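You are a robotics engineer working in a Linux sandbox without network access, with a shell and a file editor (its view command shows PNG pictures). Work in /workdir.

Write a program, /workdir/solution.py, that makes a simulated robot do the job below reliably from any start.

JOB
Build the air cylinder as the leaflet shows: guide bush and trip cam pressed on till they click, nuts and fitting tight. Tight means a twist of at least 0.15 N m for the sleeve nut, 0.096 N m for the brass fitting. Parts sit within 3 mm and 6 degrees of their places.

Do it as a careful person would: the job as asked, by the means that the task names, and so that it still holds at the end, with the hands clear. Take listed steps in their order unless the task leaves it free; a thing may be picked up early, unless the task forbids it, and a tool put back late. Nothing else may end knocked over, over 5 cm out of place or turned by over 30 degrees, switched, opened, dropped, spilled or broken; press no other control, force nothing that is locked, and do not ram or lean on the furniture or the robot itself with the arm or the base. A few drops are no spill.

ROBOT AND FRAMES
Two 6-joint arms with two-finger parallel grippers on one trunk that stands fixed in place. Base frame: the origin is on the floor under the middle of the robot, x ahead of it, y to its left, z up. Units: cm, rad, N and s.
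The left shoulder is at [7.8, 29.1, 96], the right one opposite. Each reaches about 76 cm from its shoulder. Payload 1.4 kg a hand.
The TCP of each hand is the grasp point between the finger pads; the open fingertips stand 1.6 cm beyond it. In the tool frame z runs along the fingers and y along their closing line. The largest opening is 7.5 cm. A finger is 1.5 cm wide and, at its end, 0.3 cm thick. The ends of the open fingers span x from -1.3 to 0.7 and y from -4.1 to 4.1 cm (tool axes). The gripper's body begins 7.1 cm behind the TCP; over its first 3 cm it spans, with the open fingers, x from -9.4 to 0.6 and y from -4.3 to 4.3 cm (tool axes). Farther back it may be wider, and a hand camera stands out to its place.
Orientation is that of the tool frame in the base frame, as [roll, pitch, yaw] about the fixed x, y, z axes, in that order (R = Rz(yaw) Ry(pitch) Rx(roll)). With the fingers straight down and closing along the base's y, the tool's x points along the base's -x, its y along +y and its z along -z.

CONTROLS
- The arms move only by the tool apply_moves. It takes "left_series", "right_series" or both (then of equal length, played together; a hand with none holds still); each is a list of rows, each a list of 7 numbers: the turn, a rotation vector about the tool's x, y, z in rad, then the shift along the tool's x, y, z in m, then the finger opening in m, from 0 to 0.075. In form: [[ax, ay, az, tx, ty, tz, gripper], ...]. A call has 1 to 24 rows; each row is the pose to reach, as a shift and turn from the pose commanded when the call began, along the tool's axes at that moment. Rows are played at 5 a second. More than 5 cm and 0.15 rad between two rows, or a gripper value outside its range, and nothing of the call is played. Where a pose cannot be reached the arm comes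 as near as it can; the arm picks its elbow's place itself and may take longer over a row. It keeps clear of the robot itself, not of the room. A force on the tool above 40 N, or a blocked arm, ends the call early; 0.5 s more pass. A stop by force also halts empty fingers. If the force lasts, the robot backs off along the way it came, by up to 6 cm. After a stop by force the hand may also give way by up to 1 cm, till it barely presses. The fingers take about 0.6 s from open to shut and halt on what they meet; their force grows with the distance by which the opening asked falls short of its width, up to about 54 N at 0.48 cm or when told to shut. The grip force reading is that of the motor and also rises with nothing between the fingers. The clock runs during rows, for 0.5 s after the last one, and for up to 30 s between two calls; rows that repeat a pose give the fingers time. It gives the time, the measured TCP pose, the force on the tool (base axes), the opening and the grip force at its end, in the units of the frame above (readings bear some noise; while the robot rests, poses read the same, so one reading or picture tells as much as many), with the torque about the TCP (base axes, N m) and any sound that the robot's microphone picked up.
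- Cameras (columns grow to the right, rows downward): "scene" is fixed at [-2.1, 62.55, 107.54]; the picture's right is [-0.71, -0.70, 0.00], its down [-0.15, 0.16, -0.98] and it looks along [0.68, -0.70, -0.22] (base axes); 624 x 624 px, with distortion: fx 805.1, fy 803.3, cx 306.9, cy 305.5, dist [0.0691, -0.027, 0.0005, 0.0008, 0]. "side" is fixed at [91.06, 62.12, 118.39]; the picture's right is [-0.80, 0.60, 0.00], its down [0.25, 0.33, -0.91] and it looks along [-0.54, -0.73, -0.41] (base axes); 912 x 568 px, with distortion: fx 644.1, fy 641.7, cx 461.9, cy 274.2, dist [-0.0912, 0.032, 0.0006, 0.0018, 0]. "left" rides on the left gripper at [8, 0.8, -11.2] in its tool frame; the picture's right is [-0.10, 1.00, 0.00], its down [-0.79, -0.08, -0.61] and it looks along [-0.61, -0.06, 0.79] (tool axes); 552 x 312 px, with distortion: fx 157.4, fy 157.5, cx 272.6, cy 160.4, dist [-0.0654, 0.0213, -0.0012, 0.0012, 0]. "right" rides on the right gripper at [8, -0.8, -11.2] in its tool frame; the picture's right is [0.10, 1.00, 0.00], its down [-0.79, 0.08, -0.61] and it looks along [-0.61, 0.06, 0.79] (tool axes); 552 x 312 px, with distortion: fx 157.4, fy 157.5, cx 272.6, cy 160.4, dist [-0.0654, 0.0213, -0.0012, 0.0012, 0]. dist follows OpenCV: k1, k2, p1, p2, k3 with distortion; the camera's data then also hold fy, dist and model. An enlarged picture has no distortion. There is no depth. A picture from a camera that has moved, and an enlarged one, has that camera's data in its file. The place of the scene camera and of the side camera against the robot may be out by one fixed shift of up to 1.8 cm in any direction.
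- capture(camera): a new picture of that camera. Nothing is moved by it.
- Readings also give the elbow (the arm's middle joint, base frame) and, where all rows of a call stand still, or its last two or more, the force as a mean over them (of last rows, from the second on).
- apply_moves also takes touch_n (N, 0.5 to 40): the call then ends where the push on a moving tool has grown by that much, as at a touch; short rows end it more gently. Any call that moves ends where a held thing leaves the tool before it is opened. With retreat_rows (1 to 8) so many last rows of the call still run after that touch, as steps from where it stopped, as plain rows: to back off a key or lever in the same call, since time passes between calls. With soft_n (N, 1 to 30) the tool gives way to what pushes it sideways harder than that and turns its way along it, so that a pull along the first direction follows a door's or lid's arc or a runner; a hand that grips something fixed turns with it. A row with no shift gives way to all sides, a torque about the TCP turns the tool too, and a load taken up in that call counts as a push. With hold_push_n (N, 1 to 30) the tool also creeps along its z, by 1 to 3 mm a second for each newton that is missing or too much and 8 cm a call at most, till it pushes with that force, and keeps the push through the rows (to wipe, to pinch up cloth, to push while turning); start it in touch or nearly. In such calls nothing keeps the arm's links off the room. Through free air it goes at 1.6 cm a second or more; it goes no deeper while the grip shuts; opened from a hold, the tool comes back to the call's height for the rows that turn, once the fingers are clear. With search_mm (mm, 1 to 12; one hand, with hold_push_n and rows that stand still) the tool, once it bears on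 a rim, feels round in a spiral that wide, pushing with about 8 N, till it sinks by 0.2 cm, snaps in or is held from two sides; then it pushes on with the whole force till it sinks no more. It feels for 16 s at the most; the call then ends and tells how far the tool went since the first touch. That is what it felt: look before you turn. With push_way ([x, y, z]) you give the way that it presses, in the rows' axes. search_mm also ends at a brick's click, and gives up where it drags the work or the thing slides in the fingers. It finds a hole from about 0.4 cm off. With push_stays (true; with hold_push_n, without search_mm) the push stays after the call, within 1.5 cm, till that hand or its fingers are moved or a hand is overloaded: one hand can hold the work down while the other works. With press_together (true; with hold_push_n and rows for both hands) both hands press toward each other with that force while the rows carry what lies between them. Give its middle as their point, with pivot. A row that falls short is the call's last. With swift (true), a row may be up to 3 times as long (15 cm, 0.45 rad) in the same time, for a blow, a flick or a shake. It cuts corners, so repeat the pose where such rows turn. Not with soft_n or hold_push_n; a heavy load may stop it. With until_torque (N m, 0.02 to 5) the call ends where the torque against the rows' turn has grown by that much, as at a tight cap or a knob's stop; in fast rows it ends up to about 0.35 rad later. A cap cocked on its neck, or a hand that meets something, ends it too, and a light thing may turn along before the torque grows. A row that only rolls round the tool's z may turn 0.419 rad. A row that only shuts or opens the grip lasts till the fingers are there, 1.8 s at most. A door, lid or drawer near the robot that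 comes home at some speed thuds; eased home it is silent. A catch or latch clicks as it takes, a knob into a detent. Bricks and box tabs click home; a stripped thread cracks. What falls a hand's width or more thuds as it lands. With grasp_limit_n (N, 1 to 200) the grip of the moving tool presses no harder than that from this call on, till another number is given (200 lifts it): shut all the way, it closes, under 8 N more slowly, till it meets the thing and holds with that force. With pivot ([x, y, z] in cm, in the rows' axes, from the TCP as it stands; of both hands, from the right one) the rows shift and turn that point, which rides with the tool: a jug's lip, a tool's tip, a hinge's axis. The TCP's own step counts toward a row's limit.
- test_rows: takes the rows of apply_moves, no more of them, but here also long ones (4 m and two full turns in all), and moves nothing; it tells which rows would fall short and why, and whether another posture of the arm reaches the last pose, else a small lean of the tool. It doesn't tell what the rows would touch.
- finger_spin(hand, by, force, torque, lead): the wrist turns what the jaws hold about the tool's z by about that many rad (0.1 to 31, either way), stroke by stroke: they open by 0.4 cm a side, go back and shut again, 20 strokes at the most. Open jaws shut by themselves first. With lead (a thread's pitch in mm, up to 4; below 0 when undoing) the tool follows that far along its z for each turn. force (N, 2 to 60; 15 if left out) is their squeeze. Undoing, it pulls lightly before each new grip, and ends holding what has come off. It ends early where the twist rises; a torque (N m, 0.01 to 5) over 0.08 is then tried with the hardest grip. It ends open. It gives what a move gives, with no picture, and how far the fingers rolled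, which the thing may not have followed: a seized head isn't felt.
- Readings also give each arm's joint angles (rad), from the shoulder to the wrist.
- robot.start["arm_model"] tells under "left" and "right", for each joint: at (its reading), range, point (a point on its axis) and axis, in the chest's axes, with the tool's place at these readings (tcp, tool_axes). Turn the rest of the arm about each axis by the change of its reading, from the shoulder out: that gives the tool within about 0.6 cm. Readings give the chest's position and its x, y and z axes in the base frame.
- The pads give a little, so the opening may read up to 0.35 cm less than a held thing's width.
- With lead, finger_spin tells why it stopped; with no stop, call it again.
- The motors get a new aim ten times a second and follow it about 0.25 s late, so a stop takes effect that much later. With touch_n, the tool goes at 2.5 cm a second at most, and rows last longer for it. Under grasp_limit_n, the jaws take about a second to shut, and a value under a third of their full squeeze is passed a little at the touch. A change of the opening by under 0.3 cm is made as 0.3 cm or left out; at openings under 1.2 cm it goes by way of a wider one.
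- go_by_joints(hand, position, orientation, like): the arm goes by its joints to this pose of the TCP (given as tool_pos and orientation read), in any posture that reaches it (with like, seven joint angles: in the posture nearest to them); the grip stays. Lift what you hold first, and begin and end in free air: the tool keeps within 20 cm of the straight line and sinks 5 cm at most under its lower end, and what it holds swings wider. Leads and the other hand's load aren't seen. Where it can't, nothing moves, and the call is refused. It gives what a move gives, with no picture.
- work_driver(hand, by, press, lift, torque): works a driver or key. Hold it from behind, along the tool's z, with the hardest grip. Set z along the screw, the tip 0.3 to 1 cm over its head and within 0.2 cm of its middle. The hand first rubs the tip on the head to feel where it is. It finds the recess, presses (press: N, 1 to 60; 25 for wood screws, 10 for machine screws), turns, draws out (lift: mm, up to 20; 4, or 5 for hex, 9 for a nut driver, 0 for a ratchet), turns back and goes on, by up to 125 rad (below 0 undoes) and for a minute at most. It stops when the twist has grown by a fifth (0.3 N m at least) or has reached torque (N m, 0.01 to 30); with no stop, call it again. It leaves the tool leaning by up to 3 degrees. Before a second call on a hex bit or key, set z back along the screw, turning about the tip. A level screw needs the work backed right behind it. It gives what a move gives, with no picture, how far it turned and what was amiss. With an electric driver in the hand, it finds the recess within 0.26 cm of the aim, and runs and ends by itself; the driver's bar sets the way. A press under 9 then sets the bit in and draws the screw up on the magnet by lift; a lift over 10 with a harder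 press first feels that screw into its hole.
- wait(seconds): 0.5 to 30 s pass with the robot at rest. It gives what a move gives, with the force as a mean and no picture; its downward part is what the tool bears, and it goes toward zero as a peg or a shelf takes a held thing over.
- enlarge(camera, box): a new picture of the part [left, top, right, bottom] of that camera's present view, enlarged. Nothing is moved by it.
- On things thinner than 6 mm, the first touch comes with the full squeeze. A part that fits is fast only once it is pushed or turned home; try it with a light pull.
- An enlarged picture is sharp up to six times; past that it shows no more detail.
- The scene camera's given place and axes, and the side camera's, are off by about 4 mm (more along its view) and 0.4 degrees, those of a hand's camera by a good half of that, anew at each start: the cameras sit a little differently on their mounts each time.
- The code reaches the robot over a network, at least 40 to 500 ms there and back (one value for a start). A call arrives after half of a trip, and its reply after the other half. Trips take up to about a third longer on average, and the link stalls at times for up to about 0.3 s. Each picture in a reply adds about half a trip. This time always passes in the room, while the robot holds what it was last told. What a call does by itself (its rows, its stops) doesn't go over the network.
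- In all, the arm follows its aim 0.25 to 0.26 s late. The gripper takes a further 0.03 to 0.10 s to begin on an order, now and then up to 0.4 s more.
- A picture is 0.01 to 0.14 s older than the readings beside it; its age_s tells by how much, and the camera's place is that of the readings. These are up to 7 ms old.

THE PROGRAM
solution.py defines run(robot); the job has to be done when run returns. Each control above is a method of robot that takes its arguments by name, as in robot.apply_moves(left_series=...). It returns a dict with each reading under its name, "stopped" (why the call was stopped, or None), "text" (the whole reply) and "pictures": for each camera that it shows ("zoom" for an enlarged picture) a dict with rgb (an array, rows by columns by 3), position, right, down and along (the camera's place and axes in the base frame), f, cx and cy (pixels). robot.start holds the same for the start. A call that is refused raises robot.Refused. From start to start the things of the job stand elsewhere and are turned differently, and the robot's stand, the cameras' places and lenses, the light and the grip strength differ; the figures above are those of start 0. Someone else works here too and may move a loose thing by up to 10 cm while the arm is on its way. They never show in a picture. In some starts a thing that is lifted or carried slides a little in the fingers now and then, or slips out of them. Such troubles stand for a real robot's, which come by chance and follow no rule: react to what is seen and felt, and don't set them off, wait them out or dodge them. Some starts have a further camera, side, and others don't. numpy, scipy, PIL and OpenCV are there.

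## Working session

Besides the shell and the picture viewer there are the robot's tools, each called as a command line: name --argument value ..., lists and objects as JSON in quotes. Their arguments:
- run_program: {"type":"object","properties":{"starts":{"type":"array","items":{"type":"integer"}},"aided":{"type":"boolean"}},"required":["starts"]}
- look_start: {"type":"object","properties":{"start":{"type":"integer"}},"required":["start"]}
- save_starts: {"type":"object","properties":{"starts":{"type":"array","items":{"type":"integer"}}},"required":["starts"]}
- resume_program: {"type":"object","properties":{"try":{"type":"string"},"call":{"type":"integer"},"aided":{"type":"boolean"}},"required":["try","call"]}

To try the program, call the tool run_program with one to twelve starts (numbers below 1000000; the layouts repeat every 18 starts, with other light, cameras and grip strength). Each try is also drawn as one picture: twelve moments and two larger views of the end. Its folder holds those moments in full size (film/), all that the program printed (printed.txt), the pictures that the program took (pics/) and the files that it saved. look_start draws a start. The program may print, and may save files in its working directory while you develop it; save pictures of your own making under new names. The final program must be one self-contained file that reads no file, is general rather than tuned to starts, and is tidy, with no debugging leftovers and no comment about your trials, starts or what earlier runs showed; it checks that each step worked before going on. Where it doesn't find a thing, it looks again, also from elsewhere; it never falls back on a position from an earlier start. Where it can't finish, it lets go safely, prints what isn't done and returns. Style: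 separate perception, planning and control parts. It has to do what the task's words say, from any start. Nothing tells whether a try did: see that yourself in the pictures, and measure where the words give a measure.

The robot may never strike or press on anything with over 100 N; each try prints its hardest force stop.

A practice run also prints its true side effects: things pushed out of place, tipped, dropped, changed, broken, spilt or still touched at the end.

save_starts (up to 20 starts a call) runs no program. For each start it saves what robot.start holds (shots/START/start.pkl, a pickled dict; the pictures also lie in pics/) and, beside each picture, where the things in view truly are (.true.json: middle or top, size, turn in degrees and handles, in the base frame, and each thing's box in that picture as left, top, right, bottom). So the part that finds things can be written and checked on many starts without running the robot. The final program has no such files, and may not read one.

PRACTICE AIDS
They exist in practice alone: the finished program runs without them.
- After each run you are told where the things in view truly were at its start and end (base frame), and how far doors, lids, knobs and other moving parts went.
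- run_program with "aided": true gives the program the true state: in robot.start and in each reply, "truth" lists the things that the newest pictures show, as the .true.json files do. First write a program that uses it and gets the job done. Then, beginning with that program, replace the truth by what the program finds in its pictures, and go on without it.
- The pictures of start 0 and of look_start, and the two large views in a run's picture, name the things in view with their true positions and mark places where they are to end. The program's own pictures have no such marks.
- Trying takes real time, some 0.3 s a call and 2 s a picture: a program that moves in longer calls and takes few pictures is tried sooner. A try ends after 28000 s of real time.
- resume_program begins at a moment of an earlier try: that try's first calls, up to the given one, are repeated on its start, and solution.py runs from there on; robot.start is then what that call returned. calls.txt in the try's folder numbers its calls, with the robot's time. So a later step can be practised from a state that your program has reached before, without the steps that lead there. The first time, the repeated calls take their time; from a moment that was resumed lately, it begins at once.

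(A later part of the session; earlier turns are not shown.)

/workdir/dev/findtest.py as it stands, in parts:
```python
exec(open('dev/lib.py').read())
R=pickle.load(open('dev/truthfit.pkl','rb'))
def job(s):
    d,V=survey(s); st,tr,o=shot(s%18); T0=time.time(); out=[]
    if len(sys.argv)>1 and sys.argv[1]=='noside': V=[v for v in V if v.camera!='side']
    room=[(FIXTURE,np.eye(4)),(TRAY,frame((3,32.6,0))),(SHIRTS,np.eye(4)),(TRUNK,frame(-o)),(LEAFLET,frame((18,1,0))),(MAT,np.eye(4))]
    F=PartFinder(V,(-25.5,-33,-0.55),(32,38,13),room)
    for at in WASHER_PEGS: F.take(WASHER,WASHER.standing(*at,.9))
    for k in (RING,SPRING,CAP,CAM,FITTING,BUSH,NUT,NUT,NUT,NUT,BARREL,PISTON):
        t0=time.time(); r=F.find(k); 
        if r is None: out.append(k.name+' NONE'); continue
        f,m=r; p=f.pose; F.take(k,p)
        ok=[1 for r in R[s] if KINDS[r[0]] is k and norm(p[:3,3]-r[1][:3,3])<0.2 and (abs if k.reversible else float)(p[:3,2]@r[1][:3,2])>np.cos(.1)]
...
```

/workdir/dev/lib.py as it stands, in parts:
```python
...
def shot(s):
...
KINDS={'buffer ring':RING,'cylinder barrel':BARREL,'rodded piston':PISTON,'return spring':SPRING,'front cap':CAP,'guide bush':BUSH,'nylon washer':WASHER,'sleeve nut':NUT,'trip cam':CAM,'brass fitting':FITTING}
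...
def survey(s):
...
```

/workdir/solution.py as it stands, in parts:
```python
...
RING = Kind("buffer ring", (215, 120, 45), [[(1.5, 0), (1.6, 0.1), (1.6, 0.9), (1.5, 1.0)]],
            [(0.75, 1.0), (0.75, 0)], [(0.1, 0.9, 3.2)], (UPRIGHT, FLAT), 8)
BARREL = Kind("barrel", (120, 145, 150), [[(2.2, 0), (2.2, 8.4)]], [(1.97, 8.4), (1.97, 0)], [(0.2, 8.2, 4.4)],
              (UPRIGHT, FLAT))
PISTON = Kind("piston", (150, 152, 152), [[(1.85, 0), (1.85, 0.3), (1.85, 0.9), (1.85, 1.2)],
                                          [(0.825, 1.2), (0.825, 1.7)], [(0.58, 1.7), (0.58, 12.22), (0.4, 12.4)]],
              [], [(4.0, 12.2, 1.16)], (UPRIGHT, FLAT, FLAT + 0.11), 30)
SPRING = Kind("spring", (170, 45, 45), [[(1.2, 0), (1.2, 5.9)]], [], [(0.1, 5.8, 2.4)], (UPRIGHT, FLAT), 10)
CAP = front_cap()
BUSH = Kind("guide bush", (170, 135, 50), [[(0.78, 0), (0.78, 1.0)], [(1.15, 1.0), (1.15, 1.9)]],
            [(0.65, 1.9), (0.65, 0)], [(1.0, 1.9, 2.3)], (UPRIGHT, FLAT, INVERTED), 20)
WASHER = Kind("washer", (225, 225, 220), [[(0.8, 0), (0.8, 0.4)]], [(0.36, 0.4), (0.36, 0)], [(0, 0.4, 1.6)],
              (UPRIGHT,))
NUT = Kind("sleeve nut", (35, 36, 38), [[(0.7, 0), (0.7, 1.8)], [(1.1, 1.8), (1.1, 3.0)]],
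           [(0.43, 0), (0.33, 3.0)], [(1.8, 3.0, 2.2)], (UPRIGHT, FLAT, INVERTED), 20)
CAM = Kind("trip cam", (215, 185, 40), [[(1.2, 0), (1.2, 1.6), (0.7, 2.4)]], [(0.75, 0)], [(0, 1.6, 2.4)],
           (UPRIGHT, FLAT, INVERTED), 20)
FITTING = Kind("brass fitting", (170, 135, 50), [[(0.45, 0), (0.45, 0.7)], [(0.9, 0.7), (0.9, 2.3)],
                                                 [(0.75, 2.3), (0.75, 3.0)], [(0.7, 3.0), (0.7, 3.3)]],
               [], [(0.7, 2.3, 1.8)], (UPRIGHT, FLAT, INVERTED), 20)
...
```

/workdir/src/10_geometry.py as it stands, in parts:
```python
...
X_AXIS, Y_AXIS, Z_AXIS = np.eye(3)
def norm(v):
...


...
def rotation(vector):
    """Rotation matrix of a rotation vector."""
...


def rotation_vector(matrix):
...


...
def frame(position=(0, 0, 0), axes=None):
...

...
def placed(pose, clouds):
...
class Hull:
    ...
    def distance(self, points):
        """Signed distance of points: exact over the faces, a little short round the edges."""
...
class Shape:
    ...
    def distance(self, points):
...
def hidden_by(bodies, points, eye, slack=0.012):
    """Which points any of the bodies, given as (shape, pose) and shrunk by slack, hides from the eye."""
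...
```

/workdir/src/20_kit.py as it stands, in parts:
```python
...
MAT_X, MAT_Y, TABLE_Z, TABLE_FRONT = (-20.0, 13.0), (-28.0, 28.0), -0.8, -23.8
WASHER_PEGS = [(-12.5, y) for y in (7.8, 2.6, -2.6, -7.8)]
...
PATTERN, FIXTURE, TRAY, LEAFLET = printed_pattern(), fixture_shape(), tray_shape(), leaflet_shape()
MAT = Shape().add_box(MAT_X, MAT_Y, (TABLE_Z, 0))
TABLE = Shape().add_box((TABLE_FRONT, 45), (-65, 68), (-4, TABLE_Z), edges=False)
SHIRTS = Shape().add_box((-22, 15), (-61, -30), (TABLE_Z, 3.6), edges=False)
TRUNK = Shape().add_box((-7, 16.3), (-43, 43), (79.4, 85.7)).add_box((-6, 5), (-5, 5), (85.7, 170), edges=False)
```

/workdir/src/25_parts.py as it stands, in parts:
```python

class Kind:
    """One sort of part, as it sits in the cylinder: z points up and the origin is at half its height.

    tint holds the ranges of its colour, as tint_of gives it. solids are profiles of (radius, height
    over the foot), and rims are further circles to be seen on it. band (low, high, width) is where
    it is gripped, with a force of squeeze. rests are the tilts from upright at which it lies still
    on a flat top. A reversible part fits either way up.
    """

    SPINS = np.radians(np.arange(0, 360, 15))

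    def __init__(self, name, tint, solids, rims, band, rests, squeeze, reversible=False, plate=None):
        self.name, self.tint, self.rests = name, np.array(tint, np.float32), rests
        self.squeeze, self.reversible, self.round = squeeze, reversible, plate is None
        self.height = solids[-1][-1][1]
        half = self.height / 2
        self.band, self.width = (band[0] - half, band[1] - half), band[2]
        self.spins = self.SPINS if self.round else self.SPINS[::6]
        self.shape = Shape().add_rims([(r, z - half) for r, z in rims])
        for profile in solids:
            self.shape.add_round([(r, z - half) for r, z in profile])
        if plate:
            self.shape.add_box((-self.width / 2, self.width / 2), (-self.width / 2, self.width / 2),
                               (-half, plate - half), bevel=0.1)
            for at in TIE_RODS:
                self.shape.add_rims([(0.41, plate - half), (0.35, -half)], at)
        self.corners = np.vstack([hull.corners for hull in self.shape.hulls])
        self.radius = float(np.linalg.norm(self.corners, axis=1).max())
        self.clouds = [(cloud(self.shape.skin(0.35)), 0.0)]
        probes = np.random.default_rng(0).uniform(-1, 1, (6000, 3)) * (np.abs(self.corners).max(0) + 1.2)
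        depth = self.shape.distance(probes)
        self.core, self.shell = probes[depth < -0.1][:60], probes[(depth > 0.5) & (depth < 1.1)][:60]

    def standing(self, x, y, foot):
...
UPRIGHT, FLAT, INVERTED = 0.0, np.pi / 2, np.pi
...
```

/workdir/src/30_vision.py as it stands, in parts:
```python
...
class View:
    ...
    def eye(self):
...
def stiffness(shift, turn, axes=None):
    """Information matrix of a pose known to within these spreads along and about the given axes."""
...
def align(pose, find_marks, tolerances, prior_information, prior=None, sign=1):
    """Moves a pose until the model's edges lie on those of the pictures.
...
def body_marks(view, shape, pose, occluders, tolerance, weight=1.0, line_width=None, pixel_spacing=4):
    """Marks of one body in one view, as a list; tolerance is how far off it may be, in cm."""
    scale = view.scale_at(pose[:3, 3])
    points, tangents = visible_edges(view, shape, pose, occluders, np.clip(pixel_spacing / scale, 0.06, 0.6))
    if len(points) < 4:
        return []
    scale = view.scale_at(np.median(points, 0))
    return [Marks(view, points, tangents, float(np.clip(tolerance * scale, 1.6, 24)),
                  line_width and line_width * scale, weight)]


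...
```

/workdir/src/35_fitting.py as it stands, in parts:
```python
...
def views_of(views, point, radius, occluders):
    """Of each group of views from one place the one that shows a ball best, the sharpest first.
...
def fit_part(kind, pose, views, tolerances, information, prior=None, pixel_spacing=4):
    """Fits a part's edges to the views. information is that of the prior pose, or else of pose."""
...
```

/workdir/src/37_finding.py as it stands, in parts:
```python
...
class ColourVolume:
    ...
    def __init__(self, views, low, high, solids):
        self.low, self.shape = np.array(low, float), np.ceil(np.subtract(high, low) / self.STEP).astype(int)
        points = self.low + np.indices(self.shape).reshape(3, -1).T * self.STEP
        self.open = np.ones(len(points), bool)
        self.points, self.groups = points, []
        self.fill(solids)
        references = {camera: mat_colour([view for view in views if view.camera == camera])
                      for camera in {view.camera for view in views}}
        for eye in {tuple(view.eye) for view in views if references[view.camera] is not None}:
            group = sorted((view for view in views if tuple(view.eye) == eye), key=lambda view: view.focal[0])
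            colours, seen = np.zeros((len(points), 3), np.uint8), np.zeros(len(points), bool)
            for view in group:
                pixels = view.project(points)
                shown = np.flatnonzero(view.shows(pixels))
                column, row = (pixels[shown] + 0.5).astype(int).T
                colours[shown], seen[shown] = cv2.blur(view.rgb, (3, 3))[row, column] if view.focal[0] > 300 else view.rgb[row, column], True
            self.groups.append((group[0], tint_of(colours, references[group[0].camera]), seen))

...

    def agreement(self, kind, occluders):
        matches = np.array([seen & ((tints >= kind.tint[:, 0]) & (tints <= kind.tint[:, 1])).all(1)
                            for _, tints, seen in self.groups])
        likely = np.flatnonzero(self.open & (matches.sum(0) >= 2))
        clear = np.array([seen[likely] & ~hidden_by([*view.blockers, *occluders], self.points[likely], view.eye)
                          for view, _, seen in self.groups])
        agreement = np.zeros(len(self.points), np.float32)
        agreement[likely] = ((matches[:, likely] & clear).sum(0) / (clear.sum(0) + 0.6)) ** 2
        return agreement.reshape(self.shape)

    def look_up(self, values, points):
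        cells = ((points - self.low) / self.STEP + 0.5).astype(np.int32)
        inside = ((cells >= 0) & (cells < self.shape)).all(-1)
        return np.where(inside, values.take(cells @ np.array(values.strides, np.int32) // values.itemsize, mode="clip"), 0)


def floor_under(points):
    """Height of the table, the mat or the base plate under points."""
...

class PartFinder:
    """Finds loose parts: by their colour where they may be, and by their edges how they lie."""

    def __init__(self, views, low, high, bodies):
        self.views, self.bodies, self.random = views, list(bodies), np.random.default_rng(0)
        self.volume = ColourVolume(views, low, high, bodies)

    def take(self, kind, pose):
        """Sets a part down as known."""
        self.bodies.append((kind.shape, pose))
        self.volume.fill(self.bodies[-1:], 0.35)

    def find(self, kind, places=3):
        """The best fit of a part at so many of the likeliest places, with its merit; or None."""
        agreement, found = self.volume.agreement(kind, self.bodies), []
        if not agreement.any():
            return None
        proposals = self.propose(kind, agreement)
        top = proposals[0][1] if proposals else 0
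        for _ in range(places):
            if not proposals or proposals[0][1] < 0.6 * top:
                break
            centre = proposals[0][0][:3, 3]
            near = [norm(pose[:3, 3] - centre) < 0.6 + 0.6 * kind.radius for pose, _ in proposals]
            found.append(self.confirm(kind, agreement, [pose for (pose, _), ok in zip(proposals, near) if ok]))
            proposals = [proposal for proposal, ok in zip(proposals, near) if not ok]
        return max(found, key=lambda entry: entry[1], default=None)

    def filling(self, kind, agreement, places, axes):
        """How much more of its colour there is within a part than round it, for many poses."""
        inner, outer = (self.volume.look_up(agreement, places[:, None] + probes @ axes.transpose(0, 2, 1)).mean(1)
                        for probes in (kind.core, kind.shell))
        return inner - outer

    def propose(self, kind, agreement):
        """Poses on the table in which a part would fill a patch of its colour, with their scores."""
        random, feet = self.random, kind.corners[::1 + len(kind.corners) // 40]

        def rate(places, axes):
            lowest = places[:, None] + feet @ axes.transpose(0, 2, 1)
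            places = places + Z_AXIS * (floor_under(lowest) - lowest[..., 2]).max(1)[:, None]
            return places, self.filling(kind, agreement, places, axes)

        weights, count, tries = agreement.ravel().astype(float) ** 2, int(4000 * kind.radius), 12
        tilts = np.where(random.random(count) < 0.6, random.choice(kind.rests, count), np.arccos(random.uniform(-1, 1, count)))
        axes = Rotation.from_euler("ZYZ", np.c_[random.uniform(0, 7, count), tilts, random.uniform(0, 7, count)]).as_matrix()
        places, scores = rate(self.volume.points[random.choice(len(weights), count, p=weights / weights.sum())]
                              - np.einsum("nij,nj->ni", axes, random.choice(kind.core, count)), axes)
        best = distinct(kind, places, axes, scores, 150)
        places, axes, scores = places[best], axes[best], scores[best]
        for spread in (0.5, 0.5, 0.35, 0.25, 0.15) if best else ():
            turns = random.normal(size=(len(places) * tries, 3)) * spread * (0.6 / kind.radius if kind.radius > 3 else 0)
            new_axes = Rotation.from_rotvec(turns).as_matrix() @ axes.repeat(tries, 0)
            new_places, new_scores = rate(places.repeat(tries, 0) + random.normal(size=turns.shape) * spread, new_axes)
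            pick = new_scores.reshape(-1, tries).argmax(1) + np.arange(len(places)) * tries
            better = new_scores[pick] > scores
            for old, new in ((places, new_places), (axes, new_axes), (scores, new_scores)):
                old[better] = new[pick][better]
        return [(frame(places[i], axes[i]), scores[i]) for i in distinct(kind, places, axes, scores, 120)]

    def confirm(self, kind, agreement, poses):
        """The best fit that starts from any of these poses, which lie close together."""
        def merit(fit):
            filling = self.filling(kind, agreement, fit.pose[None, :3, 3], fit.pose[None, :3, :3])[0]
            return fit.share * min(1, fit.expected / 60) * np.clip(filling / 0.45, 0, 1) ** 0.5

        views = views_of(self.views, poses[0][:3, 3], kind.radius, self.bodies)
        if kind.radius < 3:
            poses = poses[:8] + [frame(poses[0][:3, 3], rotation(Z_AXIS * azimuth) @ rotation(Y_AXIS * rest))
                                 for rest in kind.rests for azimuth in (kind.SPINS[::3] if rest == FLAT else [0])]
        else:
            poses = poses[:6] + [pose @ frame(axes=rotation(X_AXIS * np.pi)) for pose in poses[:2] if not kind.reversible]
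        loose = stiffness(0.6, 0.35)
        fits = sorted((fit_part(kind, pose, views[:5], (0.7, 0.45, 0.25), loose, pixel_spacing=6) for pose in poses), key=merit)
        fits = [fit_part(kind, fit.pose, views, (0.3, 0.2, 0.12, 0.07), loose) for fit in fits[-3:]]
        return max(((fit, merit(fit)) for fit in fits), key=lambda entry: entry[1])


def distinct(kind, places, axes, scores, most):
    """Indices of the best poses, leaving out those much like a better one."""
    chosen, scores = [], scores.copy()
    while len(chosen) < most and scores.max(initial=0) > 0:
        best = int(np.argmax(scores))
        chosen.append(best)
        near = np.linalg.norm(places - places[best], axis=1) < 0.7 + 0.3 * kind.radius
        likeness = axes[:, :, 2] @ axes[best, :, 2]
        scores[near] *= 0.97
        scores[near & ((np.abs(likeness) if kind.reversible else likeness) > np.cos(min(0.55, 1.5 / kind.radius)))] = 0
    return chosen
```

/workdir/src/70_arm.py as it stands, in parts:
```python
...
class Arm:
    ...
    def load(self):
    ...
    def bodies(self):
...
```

```bash
cd /workdir && python - <<'E'
p='/workdir/src/37_finding.py'; s=open(p).read()
a=s.index('    def agreement('); b=s.index('    def look_up')
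s=s[:a]+'''    def agreement(self, kind, bodies):
        """For grey parts a view counts only where it would otherwise show the bare mat or table."""
        matches = np.array([seen & ((tints >= kind.tint[:, 0]) & (tints <= kind.tint[:, 1])).all(1)
                            for _, tints, seen in self.groups])
        likely = np.flatnonzero(self.open & (matches.sum(0) >= max(2, len(matches) // 3)))
        clear = np.array([seen[likely] for _, _, seen in self.groups])
        for shown, (view, _, _) in zip(clear, self.groups):
            points = self.points[likely[shown]]
            if kind.grey:
                points = view.eye + (points - view.eye) * (view.eye[2] / np.maximum(view.eye[2] - points[:, 2:], 1))
            shown[shown] = ~hidden_by([*view.blockers, *bodies], points, view.eye, -0.2 * kind.grey) & (
                (points[:, 0] > TABLE_FRONT) | (not kind.grey))
        agreement = np.zeros(len(self.points), np.float32)
        agreement[likely] = ((matches[:, likely] & clear).sum(0) / (clear.sum(0) + 0.8)) ** 2
        return agreement.reshape(self.shape)

'''+s[b:]
a=s.index('    def find(self'); b=s.index('    def filling')
s=s[:a]+'''    def find(self, kind, count=1):
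        """The poses of up to so many parts of a kind."""
        agreement, found, poses = self.volume.agreement(kind, self.bodies), [], []
        proposals = self.propose(kind, agreement) if agreement.any() else []
        proposals = [pose for pose, score in proposals if score > 0.5 * proposals[0][1]]
        while proposals and len(found) < count + 3:
            near = [norm(pose[:3, 3] - proposals[0][:3, 3]) < 0.6 + 0.6 * kind.radius for pose in proposals]
            found.append(self.confirm(kind, agreement, list(itertools.compress(proposals, near))))
            proposals = [pose for pose, done in zip(proposals, near) if not done]
        self.log = [(round(m, 2), p[:3, 3].round(1)) for p, m in found]
        for pose, merit in sorted(found, key=lambda entry: -entry[1]):
            if merit > self.LEAST_MERIT and len(poses) < count and all(norm(pose[:3, 3] - p[:3, 3]) > 1.5 for p in poses):
                poses.append(pose)
                self.take(kind, pose)
        return poses

'''+s[b:]
s=s.replace('''by their edges how they lie."""
''','''by their edges how they lie."""

    LEAST_MERIT = 0.3
''')
a=s.index('        views = views_of(self.views'); b=s.index('def distinct')
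s=s[:a]+'''        def rough(starts):
            return sorted((fit_part(kind, pose, views[:5], (0.7, 0.45, 0.25), loose, pixel_spacing=6) for pose in starts), key=merit)

        centre, loose = poses[0][:3, 3], stiffness(0.6, 0.35)
        views, poses = views_of(self.views, centre, kind.radius, self.bodies), poses[:6]
        if not kind.round:
            poses += [poses[0] @ frame(axes=rotation(Z_AXIS * spin)) for spin in kind.SPINS[1:6]]
        elif kind.height < 4:
            poses += [frame(centre, rotation(Z_AXIS * azimuth) @ rotation(Y_AXIS * rest))
                      for rest in kind.rests for azimuth in (kind.SPINS[::3] if rest == FLAT else [0])]
        fits = rough(poses)[-2:]
        if not kind.reversible:
            fits += rough([fits[-1].pose @ frame(Z_AXIS * shift, rotation(X_AXIS * np.pi)) for shift in (-0.5, 0, 0.5)])[-1:]
        best = max((fit_part(kind, fit.pose, views, (0.3, 0.2, 0.12, 0.07), loose) for fit in fits), key=merit)
        return best.pose, merit(best)


'''+s[b:]
s=s.replace('"""The best fit that starts from any of these poses, which lie close together."""','"""The best pose that a fit from any of these close poses leads to, and its merit."""')
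open(p,'w').write(s)
p='/workdir/src/25_parts.py'; s=open(p).read()
s=s.replace('''        self.height = solids''','''        self.grey = bool(((self.tint[:, 0] < GREY) & (GREY < self.tint[:, 1] + 0.1)).all())
        self.height = solids''')
s=s.replace('''

class Kind:''','''

GREY = np.array([0.38, 0.19, 0.42])


class Kind:''')
open(p,'w').write(s)
E
cat > src/38_room.py <<'E'


def fit_furniture(shape, guesses, views, occluders, information):
    """The pose of a large body, fitted to whole pictures from several first guesses."""
    def find_marks(pose, tolerance):
        return [marks for view in views for marks in body_marks(view, shape, pose, occluders, tolerance, pixel_spacing=12)]

    return max((align(guess, find_marks, (2.0, 1.2, 0.7, 0.4, 0.2), information) for guess in guesses),
               key=lambda fit: fit.share)


def find_room(views, kit_origin):
    """The tray, the leaflet and the robot's trunk as bodies."""
    views = [view for view in views if view.distortion.any()]
    on_table, fixture = stiffness((3, 3, 0.05), (0.002, 0.002, 0.06)), [(FIXTURE, np.eye(4))]
    trunk = fit_furniture(TRUNK, [frame((x, 0, z) - kit_origin) for x in (-2, 0, 2) for z in (-1.5, 1.5)], views, [],
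                          stiffness(2, 0.001))
    tray = fit_furniture(TRAY, [frame((3, MAT_Y[1] + gap, 0)) for gap in (2.5, 4.5, 6.5)], views, [], on_table)
    leaflet = fit_furniture(LEAFLET, [frame((MAT_X[1] + gap, y, 0)) for gap in (3.5, 6, 8.5) for y in (-3, 0, 3, 6)],
                            views, fixture, on_table)
    note("room", *[(f.pose[:3, 3], round(f.share, 2), int(f.expected)) for f in (trunk, tray, leaflet)])
    return [(TRUNK, trunk.pose), (TRAY, tray.pose), (LEAFLET, leaflet.pose)]
E
sed -i 's/view.scale_at(pose\[:3, 3\])$/view.scale_at(pose[:3, 3])/' src/30_vision.py
cat > /tmp/r.py <<'E'
exec(open('dev/lib.py').read())
def note(*a): pass
def job(s):
    d,V=survey(s); st,tr,o=shot(s%18); T0=time.time(); L=[]
    globals()['note']=lambda *a: L.extend(a)
    if len(sys.argv)>1 and sys.argv[1]=='noside': V=[v for v in V if v.camera!='side']
    r=find_room(V,d['origin']); print(s,'%.1f'%(time.time()-T0),(r[0][1][:3,3]+o).round(1),[(p.round(1).tolist(),a,b) for p,a,b in L[1:]],np.degrees(rotation_vector(r[2][1][:3,:3])[2]).round(1),flush=True); return r
import multiprocessing as mp
with mp.Pool(2) as p: pickle.dump(dict(zip(range(18,36),[[b[1] for b in r] for r in p.map(job,range(18,36))])),open('dev/rooms.pkl','wb'))
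E
export OMP_NUM_THREADS=1 OPENBLAS_NUM_THREADS=1; python /tmp/r.py noside| sort
```

```text
18 2.4 [-0.1 -0.  -0. ] [([-59.2, -1.0, -74.8], 0.78, 504), ([3.0, 32.9, 0.0], 0.77, 433), ([16.4, 3.6, 0.1], 0.62, 1138)] -2.1
19 2.5 [-0.1 -0.2  0.1] [([-39.2, 3.8, -74.7], 0.71, 997), ([3.0, 32.9, 0.0], 0.77, 369), ([19.1, 3.1, 0.1], 0.68, 915)] -2.8
20 2.3 [-0.1  0.3  0. ] [([-54.2, -5.7, -74.8], 0.77, 417), ([3.0, 33.0, -0.0], 0.74, 435), ([16.7, 1.8, 0.2], 0.69, 1032)] -0.7
21 2.5 [-0.2  0.3  0.1] [([-39.3, 4.3, -74.7], 0.65, 1067), ([3.0, 32.8, 0.1], 0.73, 324), ([18.6, -0.0, 0.1], 0.69, 925)] -1.0
22 2.3 [-0.1  0.3  0.1] [([-49.2, -0.7, -74.7], 0.75, 677), ([3.0, 32.9, -0.0], 0.81, 393), ([18.0, -2.5, 0.1], 0.69, 883)] -5.8
23 2.5 [-0.1 -0.1  0.1] [([-39.2, 13.9, -74.7], 0.69, 1121), ([3.0, 32.9, -0.0], 0.75, 376), ([16.3, 5.4, 0.1], 0.62, 892)] 0.5
24 2.4 [-0.1 -0.   0. ] [([-54.2, 4.0, -74.8], 0.73, 553), ([3.0, 32.9, -0.0], 0.72, 403), ([19.9, -2.1, 0.1], 0.69, 1033)] -2.3
25 2.5 [-0.1 -0.2  0.1] [([-44.2, 8.8, -74.7], 0.71, 970), ([3.0, 33.0, 0.0], 0.76, 351), ([21.1, -0.1, -0.0], 0.45, 890)] -8.0
26 2.5 [-0.1 -0.2  0. ] [([-49.2, 13.8, -74.8], 0.73, 795), ([3.0, 33.0, -0.0], 0.73, 395), ([18.1, -1.4, 0.1], 0.61, 955)] -1.6
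27 2.4 [-0.1  0.4 -0. ] [([-49.2, 4.4, -74.8], 0.71, 674), ([3.0, 32.9, 0.0], 0.78, 479), ([15.8, 3.6, 0.1], 0.61, 1080)] -1.3
28 2.5 [-0.1 -0.3  0.1] [([-44.2, 3.7, -74.7], 0.7, 875), ([3.0, 32.9, -0.0], 0.76, 347), ([19.1, 6.7, -0.0], 0.48, 827)] 5.9
29 2.3 [-0.1 -0.3  0. ] [([-54.2, 3.7, -74.8], 0.69, 571), ([2.9, 32.9, 0.0], 0.75, 383), ([18.5, -2.7, -0.1], 0.56, 939)] 2.1
30 2.2 [ 0.2 -0.   0.3] [([-53.9, -1.0, -74.5], 0.77, 192), ([3.0, 32.9, 0.1], 0.73, 314), ([18.4, -2.9, 0.1], 0.73, 943)] -1.1
31 2.5 [-0.   0.2 -0. ] [([-59.1, 14.2, -74.8], 0.8, 534), ([3.0, 32.9, 0.0], 0.79, 433), ([19.5, -4.1, 0.2], 0.63, 1045)] 10.6
32 2.5 [-0.1 -0.5 -0. ] [([-44.2, 13.5, -74.8], 0.68, 925), ([3.0, 32.7, 0.2], 0.75, 369), ([20.2, 6.5, 0.1], 0.37, 951)] -7.1
33 2.6 [-0.2  0.3  0. ] [([-44.3, -0.7, -74.8], 0.68, 927), ([3.0, 32.9, 0.0], 0.8, 415), ([20.5, -2.2, 0.0], 0.54, 920)] 7.7
34 2.5 [-0.1  0.2  0. ] [([-54.2, -0.8, -74.8], 0.77, 603), ([2.8, 32.6, 0.1], 0.64, 433), ([16.7, 6.8, 0.1], 0.6, 1134)] 1.6
35 2.6 [-0.1 -0.3  0. ] [([-44.2, 13.7, -74.8], 0.73, 969), ([3.0, 32.9, 0.0], 0.8, 351), ([18.0, 1.2, 0.1], 0.72, 910)] 3.2
```

```bash
cd /workdir && python - <<'E'
p='/workdir/src/38_room.py'; s=open(p).read()
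s=s.replace('''    return max((align(guess, find_marks, (2.0, 1.2, 0.7, 0.4, 0.2), information) for guess in guesses),
               key=lambda fit: fit.share)
''','''    fits = sorted((align(guess, find_marks, (2.5, 1.5, 0.7), information) for guess in guesses), key=lambda fit: -fit.share)
    return max((align(fit.pose, find_marks, (1.5, 1.0, 0.6, 0.35, 0.2), information) for fit in fits[:4]),
               key=lambda fit: fit.share)
''')
s=s.replace('''[frame((MAT_X[1] + gap, y, 0)) for gap in (3.5, 6, 8.5) for y in (-3, 0, 3, 6)],
                            views, fixture, on_table)''','''[frame((MAT_X[1] + gap, y, 0), rotation(Z_AXIS * turn)) for gap in (3.5, 6, 8.5)
                                      for y in (-6, -3, 0, 3, 6) for turn in (-0.12, 0, 0.12)], views, fixture, on_table)''')
s=s.replace('(0.002, 0.002, 0.06)','(0.002, 0.002, 0.1)')
open(p,'w').write(s)
p='/workdir/dev/findtest.py'; s=open(p).read()
a=s.index('    room='); b=s.index('    print(s')
s=s[:a]+'''    room=[(FIXTURE,np.eye(4)),(SHIRTS,np.eye(4)),(MAT,np.eye(4)),*zip((TRUNK,TRAY,LEAFLET),pickle.load(open('dev/rooms.pkl','rb'))[s])]
    F=PartFinder(V,(-25.5,-33,-0.55),(32,38,13),room)
    for at in WASHER_PEGS: F.take(WASHER,WASHER.standing(*at,.9))
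    for k,n in ((RING,1),(SPRING,1),(CAP,1),(CAM,1),(FITTING,1),(BUSH,1),(NUT,4),(BARREL,1),(PISTON,1)):
        t0=time.time(); P=F.find(k,n); ms=sorted([m for m,p in F.log])[::-1]
        ok=[1 for p in P for r in R[s] if KINDS[r[0]] is k and norm(p[:3,3]-r[1][:3,3])<(0.2 if k is not SPRING else .35) and (abs if k.reversible else float)(p[:3,2]@r[1][:3,2])>np.cos(.1)]
        out.append(f'{k.name.split()[-1][:4]} '+'/'.join('%d'%(100*m) for m in ms[n-1:n+1])+('' if len(ok)==n else f' XXX{F.log}')+(f' ({time.time()-t0:.1f})' if s==18 else ''))
'''+s[b:]
open(p,'w').write(s)
E
export OMP_NUM_THREADS=1 OPENBLAS_NUM_THREADS=1; python /tmp/r.py noside| sort | cut -d'(' -f1,4 ; python dev/findtest.py | sort
```

```text
18 5.8 [-0.1 -0.  -0. ] [([16.4, 3.6, 0.2], 0.64, 1136)] -2.1
19 5.7 [-0.2 -0.2  0.1] [([19.1, 3.1, 0.1], 0.7, 915)] -2.8
20 5.6 [-0.2  0.3  0. ] [([16.7, 1.8, 0.3], 0.71, 1031)] -0.7
21 5.8 [-0.3  0.3  0.1] [([18.6, -0.0, 0.2], 0.72, 921)] -1.0
22 5.4 [-0.2  0.3  0.1] [([18.0, -2.5, 0.1], 0.7, 882)] -5.8
23 5.7 [-0.4 -0.1  0.2] [([16.1, 5.4, 0.2], 0.7, 891)] 0.3
24 5.6 [-0.2 -0.   0. ] [([19.9, -2.1, 0.2], 0.7, 1034)] -2.3
25 5.9 [-0.2 -0.2  0.1] [([20.2, 0.3, 0.2], 0.72, 902)] -10.5
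26 5.6 [-0.2 -0.2  0. ] [([18.0, -1.4, 0.2], 0.62, 955)] -1.6
27 5.6 [-0.2  0.5 -0. ] [([15.8, 3.6, 0.1], 0.62, 1077)] -1.3
28 5.6 [-0.2 -0.3  0.1] [([18.7, 7.8, 0.2], 0.74, 806)] 6.0
29 5.3 [-0.2 -0.3  0. ] [([18.5, -2.7, -0.1], 0.56, 940)] 2.1
30 5.2 [ 0.2 -0.   0.3] [([18.4, -2.9, 0.2], 0.74, 943)] -1.1
31 5.6 [-0.   0.2 -0. ] [([19.5, -4.1, 0.2], 0.65, 1044)] 10.6
32 5.8 [-0.2 -0.4 -0. ] [([19.8, 7.5, 0.2], 0.66, 956)] -10.1
33 5.9 [-0.3  0.3  0.1] [([20.2, -2.3, 0.2], 0.63, 920)] 8.6
34 5.8 [-0.1  0.2  0. ] [([16.7, 6.8, 0.2], 0.61, 1131)] 1.6
35 5.7 [-0.2 -0.3  0. ] [([18.0, 1.2, 0.2], 0.73, 908)] 3.2
18 29s ring 60 (0.7) spri 52 (0.9) cap 57 XXX[(np.float32(0.57), array([ 6.2, 25.4,  0.3]))] (2.2) cam 34 XXX[(np.float32(0.34), array([-23.5,  -6.9,   0.4]))] (1.2) fitt 56/37 (2.5) bush 63 (1.2) nut 52/31 (5.5) barr 25/12 XXX[(np.float32(0.25), array([-7.6, 24. ,  4.1])), (np.float32(0.09), array([-8.9, 21.4,  4.1])), (np.float32(0.12), array([-5.2, 28.6,  2. ]))] (2.6) pist 11/8 XXX[(np.float32(0.08), array([31.6, 39.9,  4. ])), (np.float32(0.06), array([ 31.7, -22.8,   4.9])), (np.float32(0.11), array([-5. , 27.6,  6.7])), (np.float32(0.04), array([ 28.2, -19.8,   3. ]))] (9.2)
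19 31s ring 69 spri 54/17 cap 33 XXX[(np.float32(0.33), array([-20.4,  25.7,   1.2]))] cam 66 fitt 51/33 bush 65 nut 54 barr 5/3 XXX[(np.float32(0.05), array([-2.8, 17.7,  4. ])), (np.float32(0.03), array([-1.3, 22.9,  4.4])), (np.float32(0.03), array([-1. , 26.5,  4.7])), (np.float32(0.03), array([ 6.7, -6.7,  5. ]))] pist 9/6 XXX[(np.float32(0.03), array([ 29.5, -33.9,   4.5])), (np.float32(0.04), array([ 30.5, -20.8,   4.4])), (np.float32(0.09), array([ 25.1, -19.7,   4.7])), (np.float32(0.06), array([31.6, 32.8,  4.5]))]
20 41s ring 64 spri 47 cap 54 XXX[(np.float32(0.54), array([-5. , 15. ,  0.3]))] cam 80/28 fitt 52/34 bush 73 nut 56/31 barr 37/19 pist 8/7 XXX[(np.float32(0.06), array([ 30.5, -28.2,   4.8])), (np.float32(0.07), array([34.7, 28. ,  4. ])), (np.float32(0.08), array([32.5, 23.2,  3.6])), (np.float32(0.04), array([ 25.4, -33. ,   4.2]))]
21 28s ring 63/17 spri 51 cap 61 XXX[(np.float32(0.61), array([-2.6, 16.3,  0.3]))] cam 82 fitt 60/36 bush 73 nut 58 barr 43/13 pist 12/7 XXX[(np.float32(0.05), array([-23.6,   2. ,   0.3])), (np.float32(0.12), array([-23.6, -24.8,   0.8])), (np.float32(0.04), array([-28.9,   5.7,   2.7])), (np.float32(0.07), array([-23.7,  -3.7,   0.6]))]
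22 32s ring 63/13 spri 49/16 cap 58/20 XXX[(np.float32(0.59), array([-15.6,  26.4,   0.3])), (np.float32(0.13), array([-16.6,  24. ,   2.6])), (np.float32(0.2), array([-16.3,  29.4,   1.1]))] cam 74 fitt 52/35 bush 54 nut 54 barr 34/11 pist 58/20
23 42s ring 64/15 spri 38/23 XXX[(np.float32(0.38), array([-17.4,  28.1,   2.4])), (np.float32(0.23), array([-18.4,  29.4,   1.1]))] cap 60 cam 82 fitt 58/28 bush 60 nut 33/30 XXX[(np.float32(0.55), array([ 10.5, -24.1,   1.1])), (np.float32(0.33), array([-20.1, -25.6,   1.1])), (np.float32(0.28), array([-20.4, -24.1,   1.2])), (np.float32(0.52), array([  6.8, -19. ,   1.1])), (np.float32(0.57), array([  5.8, -24.1,   1.1])), (np.float32(0.3), array([  7.8, -20.5,   1.1]))] barr 39/16 pist 8/6 XXX[(np.float32(0.08), array([ 33.6, -18.4,   4.7])), (np.float32(0.06), array([ 32.6, -30.9,   5.1])), (np.float32(0.06), array([ 29. , -17.5,   4.7])), (np.float32(0.06), array([ 33.1, -34.7,   5. ]))]
24 41s ring 61 spri 45/18 cap 56 cam 76 fitt 50/36 bush 58 nut 46/34 barr 30/18 pist 7/6 XXX[(np.float32(0.06), array([ 33.9, -28.5,   4.1])), (np.float32(0.03), array([30.8, 26.7,  5.1])), (np.float32(0.04), array([29.9, 37.1,  4.7])), (np.float32(0.07), array([ 28.4, -34.5,   4.6]))]
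25 48s ring 63/14 spri 64 cap 58 XXX[(np.float32(0.58), array([-13.9,  14.5,   0.3]))] cam 78 fitt 57/29 bush 66 nut 49/27 barr 19/10 XXX[(np.float32(0.19), array([-6.8, 24.8,  4. ])), (np.float32(0.1), array([-6.9, 28.5,  2.1])), (np.float32(0.06), array([-8.6, 21.4,  4.1]))] pist 40/17
26 48s ring 58 spri 44 cap 52 cam 76 fitt 52/31 bush 64 nut 45/29 barr 17/12 XXX[(np.float32(0.17), array([-5.5, 27.1,  4.2])), (np.float32(0.11), array([-7.2, 23. ,  3.6])), (np.float32(0.12), array([-2.6, 31.6,  2.5]))] pist 55/20 XXX[(np.float32(0.55), array([22.9, 23.4,  0.5])), (np.float32(0.2), array([15.7, 19.6,  4.4])), (np.float32(0.1), array([-5.9, 25.5,  2.8])), (np.float32(0.19), array([19.4, 19.8, -0.4]))]
27 46s ring 62 spri 48 cap 58 cam 76 fitt 52/30 bush 62 nut 55/34 barr 28/13 XXX[(np.float32(0.28), array([11. ,  8.5,  4.2])), (np.float32(0.13), array([13.2,  7.5,  1.6]))] pist 17/16 XXX[(np.float32(0.17), array([8.2, 8.7, 5.1])), (np.float32(0.15), array([14.1,  2.2,  1.3])), (np.float32(0.16), array([12.7, 12.5,  2.7])), (np.float32(0.08), array([31.9, 28.3,  4.6]))]
28 54s ring 55 spri 57/19 cap 60 XXX[(np.float32(0.6), array([10.2,  4. ,  0.3]))] cam 77 fitt 61/29 bush 70 nut 55 barr 24/9 XXX[(np.float32(0.24), array([ 4.1, 25.3,  4.4])), (np.float32(0.08), array([ 7.1, 26.1,  1.8])), (np.float32(0.08), array([ 3.1, 28.1,  2.3])), (np.float32(0.09), array([ 1.6, 21.1,  5.2]))] pist 10/10 XXX[(np.float32(0.1), array([ 4. , 21.7,  1.5])), (np.float32(0.1), array([ 8.4, 28.5,  5.4])), (np.float32(0.09), array([ 6.6, 22.7,  1.3])), (np.float32(0.05), array([ 32.6, -16.2,   4.9]))]
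29 48s ring 57 spri 50 cap 55 XXX[(np.float32(0.55), array([9.5, 4.4, 0.3]))] cam 78 fitt 56/35 bush 65 nut 54 barr 16/13 XXX[(np.float32(0.13), array([-4.9, 21.1,  4.8])), (np.float32(0.1), array([-4.4, 24.7,  2.2])), (np.float32(0.16), array([-5.9, 16.7,  4.2]))] pist 10/10 XXX[(np.float32(0.1), array([-1.4, 23.3,  2.8])), (np.float32(0.07), array([33.5, 36.3,  4. ])), (np.float32(0.07), array([ 33.4, -32.9,   4.5])), (np.float32(0.1), array([-2.6, 18. ,  2.5]))]
30 36s ring 62/16 spri 49 cap 54 cam 60 fitt 52/27 bush 62 nut 49 barr 6/5 XXX[(np.float32(0.05), array([-3.9, 16.9,  4.1])), (np.float32(0.05), array([-3.4, 20.9,  4.3])), (np.float32(0.05), array([-3.2, 12.3,  4.4])), (np.float32(0.06), array([-5. , 10.9,  5.4]))] pist 8/5 XXX[(np.float32(0.05), array([32.1, 26.6,  4.1])), (np.float32(0.08), array([33.1, 37.1,  4.4])), (np.float32(0.05), array([ 33.8, -31.8,   4.3])), (np.float32(0.05), array([32.9, 19.4,  3.3]))]
31 42s ring 63/17 spri 52 cap 55 XXX[(np.float32(0.55), array([-5. , 15. ,  0.3]))] cam 78 fitt 57/39 bush 60 nut 54/38 barr 37/15 pist 8/7 XXX[(np.float32(0.07), array([ 34.4, -31.3,   3.6])), (np.float32(0.05), array([ 27.7, -34.3,   3.5])), (np.float32(0.06), array([33.3, 23. ,  4.7])), (np.float32(0.08), array([ 32.9, -25.7,   3.7]))]
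32 33s ring 63 spri 57/15 cap 58 XXX[(np.float32(0.59), array([ 8.9, 23.5,  0.3]))] cam 77 fitt 57/29 bush 63 nut 48/32 barr 17/13 XXX[(np.float32(0.17), array([-3.6, 28.7,  4.7])), (np.float32(0.13), array([-1.5, 30.2,  2. ]))] pist 12/12 XXX[(np.float32(0.1), array([-5.8, 28.4,  5.7])), (np.float32(0.11), array([ 0. , 30.1,  4.9])), (np.float32(0.12), array([ 1.5, 28.2,  1.3])), (np.float32(0.12), array([-6.3, 31.2,  0.5]))]
33 41s ring 61 spri 52 cap 54 XXX[(np.float32(0.54), array([-9.9, 18.7,  0.3]))] cam 78 fitt 52/39 bush 50 nut 54/24 barr 21/9 XXX[(np.float32(0.21), array([-20.5,  19.1,   4.1])), (np.float32(0.09), array([-19.5,  22.4,   2.3])), (np.float32(0.07), array([-20.1,  16.1,   1.9]))] pist 12/12 XXX[(np.float32(0.12), array([-17.8,  17.3,   3.8])), (np.float32(0.12), array([-20.7,  22.7,   3. ])), (np.float32(0.1), array([-16.3,  22.2,   4.2])), (np.float32(0.11), array([-15.3,  20.5,   3.6]))]
34 42s ring 67/16 spri 54 cap 61 XXX[(np.float32(0.61), array([-2.9, 14.8,  0.3]))] cam 79 fitt 57/23 bush 58/14 nut 55/43 barr 17/8 XXX[(np.float32(0.17), array([-17.2,  16.2,   4. ])), (np.float32(0.08), array([-14.8,  19.7,   4.5])), (np.float32(0.07), array([-18.3,  13.5,   3.9])), (np.float32(0.06), array([-15.5,  26.8,   1.5]))] pist 8/8 XXX[(np.float32(0.06), array([ 11.2, -23.8,   5.2])), (np.float32(0.08), array([ 33.8, -20.6,   4.7])), (np.float32(0.07), array([32.3, 37.7,  4.4])), (np.float32(0.08), array([-17.8,  21.8,   4.6]))]
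35 31s ring 62/16 spri 48/20 cap 58 cam 79 fitt 54/33 bush 69 nut 52/23 barr 35/10 pist 10/9 XXX[(np.float32(0.1), array([28.6, 38.5,  4.8])), (np.float32(0.08), array([28.7, 35.9,  4.5])), (np.float32(0.04), array([ 33.5, -23.3,   3.8])), (np.float32(0.09), array([25.7, 33.5,  4.6]))]
```

```bash
cd /workdir && python - <<'E'
p='/workdir/src/37_finding.py'; s=open(p).read()
a=s.index('    def agreement('); b=s.index('    def look_up')
s=s[:a]+'''    def agreement(self, kind, bodies):
        """For each place the share of the views that see a part's colour there, squared; and as much
        for those places alone whose colour the bodies behind them cannot account for."""
        matches = np.array([seen & ((tints >= kind.tint[:, 0]) & (tints <= kind.tint[:, 1])).all(1)
                            for _, tints, seen in self.groups])
        likely = np.flatnonzero(self.open & (matches.sum(0) >= max(2, len(matches) // 3)))
        agreement, witnesses = np.zeros((2, len(self.points)), np.float32)
        clear = np.array([seen[likely] for _, _, seen in self.groups])
        for shown, (view, _, _) in zip(clear, self.groups):
            shown[shown] = ~hidden_by([*view.blockers, *bodies], self.points[likely[shown]], view.eye)
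        agreement[likely] = ((matches[:, likely] & clear).sum(0) / (clear.sum(0) + 0.6)) ** 2
        for match, (view, _, _) in zip(matches, self.groups):
            which = np.flatnonzero(match & (agreement > 0.25))
            behind = view.eye + (self.points[which] - view.eye) * view.eye[2] / (view.eye[2] - self.points[which, 2:])
            witnesses[which] += not kind.grey or (
                ~hidden_by([*view.blockers, *bodies], behind, view.eye, -0.3) & (TABLE.distance(behind - Z_AXIS) < 0))
        return agreement.reshape(self.shape), agreement * (witnesses >= 2)

'''+s[b:]
s=s.replace('''        agreement, found, poses = self.volume.agreement(kind, self.bodies), [], []
        proposals = self.propose(kind, agreement) if agreement.any() else []
''','''        (agreement, seeds), found, poses = self.volume.agreement(kind, self.bodies), [], []
        proposals = self.propose(kind, agreement, seeds) if seeds.any() else []
''')
s=s.replace('def propose(self, kind, agreement):','def propose(self, kind, agreement, seeds):').replace('agreement.ravel().astype(float) ** 2','seeds.astype(float) ** 2')
s=s.replace('''            return fit.share * min(1, fit.expected / 60) * np.clip(filling / 0.45, 0, 1) ** 0.5
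''','''            gap = height_over_floor(kind, fit.pose)
            return (fit.share * min(1, fit.expected / 60) * np.clip(filling / 0.35, 0, 1) ** 0.5
                    * (1 - 0.4 * np.clip((abs(gap) - 0.1) / 0.5, 0, 1)))
''')
s=s.replace('''class PartFinder''','''def height_over_floor(kind, pose):
    points = placed(pose, kind.clouds)[0][0][:3].T
    return float((points[:, 2] - floor_under(points)).min())


class PartFinder''')
s=s.replace("self.log = [(round(m, 2), p[:3, 3].round(1)) for p, m in found]","self.log = [(round(float(m), 2), p[:3, 3].round(1).tolist(), p[:3, 2].round(1).tolist()) for p, m in found]")
open(p,'w').write(s)
p='/workdir/dev/findtest.py'; s=open(p).read()
s=s.replace("f' XXX{F.log}'","f' XXX{sorted(F.log)[::-1][:n+1]} TRUE {[(r[1][:3,3].round(1).tolist(),r[1][:3,2].round(1).tolist()) for r in R[s] if KINDS[r[0]] is k]}'")
s=s.replace("(SHIRTS,np.eye(4)),(MAT,np.eye(4)),","(SHIRTS,np.eye(4)),")
open(p,'w').write(s)
E
sed -i 's/self.open = np.ones(len(points), bool)/self.open = points[:, 2] > floor_under(points) + 0.1/' src/37_finding.py
export OMP_NUM_THREADS=1 OPENBLAS_NUM_THREADS=1; python dev/findtest.py | sort
```

```text
multiprocessing.pool.RemoteTraceback: 
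"""
Traceback (most recent call last):
  File "/workdir/dev/findtest.py", line 10, in job
    t0=time.time(); P=F.find(k,n); ms=sorted([m for m,p in F.log])[::-1]
                                                    ^^^
ValueError: too many values to unpack (expected 2)
"""

The above exception was the direct cause of the following exception:

Traceback (most recent call last):
  File "/workdir/dev/findtest.py", line 15, in <module>
    with mp.Pool(2) as p: p.map(job,[int(a) for a in sys.argv[2:]] or range(18,36))
                          ~~~~~^^^^^^^^^^^^^^^^^^^^^^^^^^^^^^^^^^^^^^^^^^^^^^^^^^^^
ValueError: too many values to unpack (expected 2)
```

```bash
cd /workdir && sed -i 's/\[m for m,p in F.log\]/[m[0] for m in F.log]/' dev/findtest.py; export OMP_NUM_THREADS=1 OPENBLAS_NUM_THREADS=1; python dev/findtest.py | sort
```

```text
18 31s ring 61/15 (0.9) spri 50 (1.0) cap 52 (2.2) cam 31 XXX[(0.31, [-23.4, -7.0, 0.4], [-0.7, 0.7, -0.2])] TRUE [([-23.5, -6.9, 0.4], [-0.7, 0.4, -0.5])] (1.2) fitt 56/30 (2.5) bush 61 (1.2) nut 51/31 (6.9) barr 37 (1.8) pist 22/21 XXX[(0.22, [15.8, -2.2, 0.9], [0.1, -1.0, -0.2]), (0.21, [13.3, -9.7, 1.2], [-0.5, 0.8, -0.1])] TRUE [([12.0, 11.4, 6.3], [-0.0, 0.0, 1.0])] (10.3)
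19 31s ring 69 spri 47 cap 18 XXX[(0.18, [-20.3, 25.8, 1.4], [-0.1, 0.0, 1.0])] TRUE [([-20.4, 26.0, 1.4], [-0.2, 0.1, 1.0])] cam 67 fitt 51/26 bush 62 nut 54 barr 41/14 pist 59/23
20 30s ring 64 spri 49 cap 51 cam 77/33 fitt 54/30 bush 71 nut 56/21 barr 38/17 pist 26/22 XXX[(0.26, [16.5, -8.0, 1.0], [0.0, 1.0, -0.2]), (0.22, [16.4, 7.7, 0.6], [-0.0, 1.0, -0.1])] TRUE [([-10.4, 24.9, 6.2], [-0.0, 0.0, 1.0])]
21 30s ring 63/18 spri 46/34 cap 57 cam 80 fitt 60/27 bush 73 nut 57/27 barr 42/6 pist 59/28
22 33s ring 63/22 spri 48/22 cap 56/17 cam 70 fitt 52/30 bush 53/37 nut 54/39 barr 40/15 pist 60/20
23 31s ring 64/17 spri 41/26 cap 57/13 cam 79 fitt 56/27 bush 65 nut 56/11 barr 45/17 pist 57/24
24 29s ring 64 spri 28/28 XXX[(0.29, [14.8, 27.8, 2.0], [-0.6, -0.7, -0.3]), (0.28, [14.9, 28.4, 1.0], [-0.5, -0.9, 0.0])] TRUE [([14.2, 27.3, 2.1], [0.0, -0.0, 1.0])] cap 54 cam 73 fitt 49/28 bush 56 nut 49 barr 45/12 pist 26/21 XXX[(0.26, [19.5, -1.4, 1.0], [-0.0, -1.0, -0.2]), (0.21, [20.6, 10.0, 0.4], [-0.1, -1.0, -0.1])] TRUE [([8.3, 12.1, 6.3], [-0.0, -0.0, 1.0])]
25 31s ring 64 spri 61 cap 56 cam 77 fitt 56/25 bush 63/28 nut 55/32 barr 42/12 pist 17/12 XXX[(0.17, [23.8, 8.4, 4.5], [0.3, -0.7, 0.6]), (0.12, [1.6, 9.0, 2.5], [0.1, 1.0, -0.2])] TRUE [([-15.4, 32.0, 5.4], [0.0, 0.5, 0.9])]
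26 30s ring 59 spri 42 cap 51 cam 76 fitt 52/30 bush 61/25 nut 51/23 barr 38 pist 57/22 XXX[(0.58, [22.9, 23.4, 0.5], [1.0, -0.1, -0.1]), (0.22, [18.2, -4.0, 1.5], [-0.1, -1.0, 0.1])] TRUE [([22.7, 23.5, 0.5], [1.0, -0.1, -0.1])]
27 31s ring 63/17 spri 48 cap 57 cam 75 fitt 52/28 bush 60 nut 54/38 barr 42 pist 25/20 XXX[(0.25, [14.3, -2.4, 0.9], [0.9, -0.5, -0.1]), (0.2, [5.9, 1.4, 5.6], [-0.7, 0.3, 0.7])] TRUE [([10.0, -0.1, 6.3], [-0.0, -0.0, 1.0])]
28 31s ring 60 spri 57/22 cap 56 cam 74 fitt 61/27 bush 70 nut 56 barr 41/10 pist 49/11 XXX[(0.49, [10.9, 16.2, 6.3], [-0.0, -0.0, 1.0]), (0.11, [-24.2, -8.2, 5.7], [0.1, -0.1, 1.0])] TRUE [([11.1, 16.4, 6.3], [0.0, -0.0, 1.0])]
29 29s ring 57/13 spri 49/18 cap 51 cam 75 fitt 56/31 bush 64 nut 54 barr 37/12 pist 28/23 XXX[(0.29, [21.4, -7.3, 5.1], [-0.5, -0.0, -0.9]), (0.23, [18.6, 10.0, 0.5], [0.1, -1.0, -0.2])] TRUE [([6.1, 14.5, 6.3], [-0.0, 0.0, 1.0])]
30 30s ring 63 spri 49 cap 52 cam 59 fitt 52/25 bush 60 nut 53/39 barr 43/7 pist 56/14
31 33s ring 64/64 spri 52/26 cap 31 XXX[(0.31, [-5.0, 15.1, 1.9], [0.1, -0.0, 1.0])] TRUE [([-5.0, 15.0, 1.6], [-0.0, -0.0, 1.0])] cam 76 fitt 56/32 bush 56 nut 54/28 barr 41 pist 55/24
32 40s ring 63/18 spri 56 cap 55 cam 74 fitt 57/28 bush 61 nut 51/24 barr 47/12 pist 24/22 XXX[(0.24, [21.9, 17.8, 1.1], [0.2, 1.0, -0.2]), (0.22, [18.4, -1.7, 0.8], [0.2, 1.0, -0.2])] TRUE [([9.9, 5.0, 6.3], [-0.0, -0.0, 1.0])]
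33 32s ring 61/14 spri 49 cap 48 cam 74 fitt 53/28 bush 51 nut 55/39 barr 43/12 pist 21/20 XXX[(0.21, [20.7, -3.4, 0.9], [-0.2, 1.0, -0.2]), (0.2, [18.3, 8.0, 1.3], [0.1, -1.0, -0.3])] TRUE [([10.1, 11.0, 6.3], [-0.0, -0.0, 1.0])]
34 35s ring 69 spri 51 cap 54 cam 78 fitt 56/26 bush 62/13 nut 55/45 barr 40 pist 55/23
35 42s ring 63/12 spri 46/23 cap 57 cam 77 fitt 53/24 bush 69 nut 53/32 barr 42/18 pist 56/11
```

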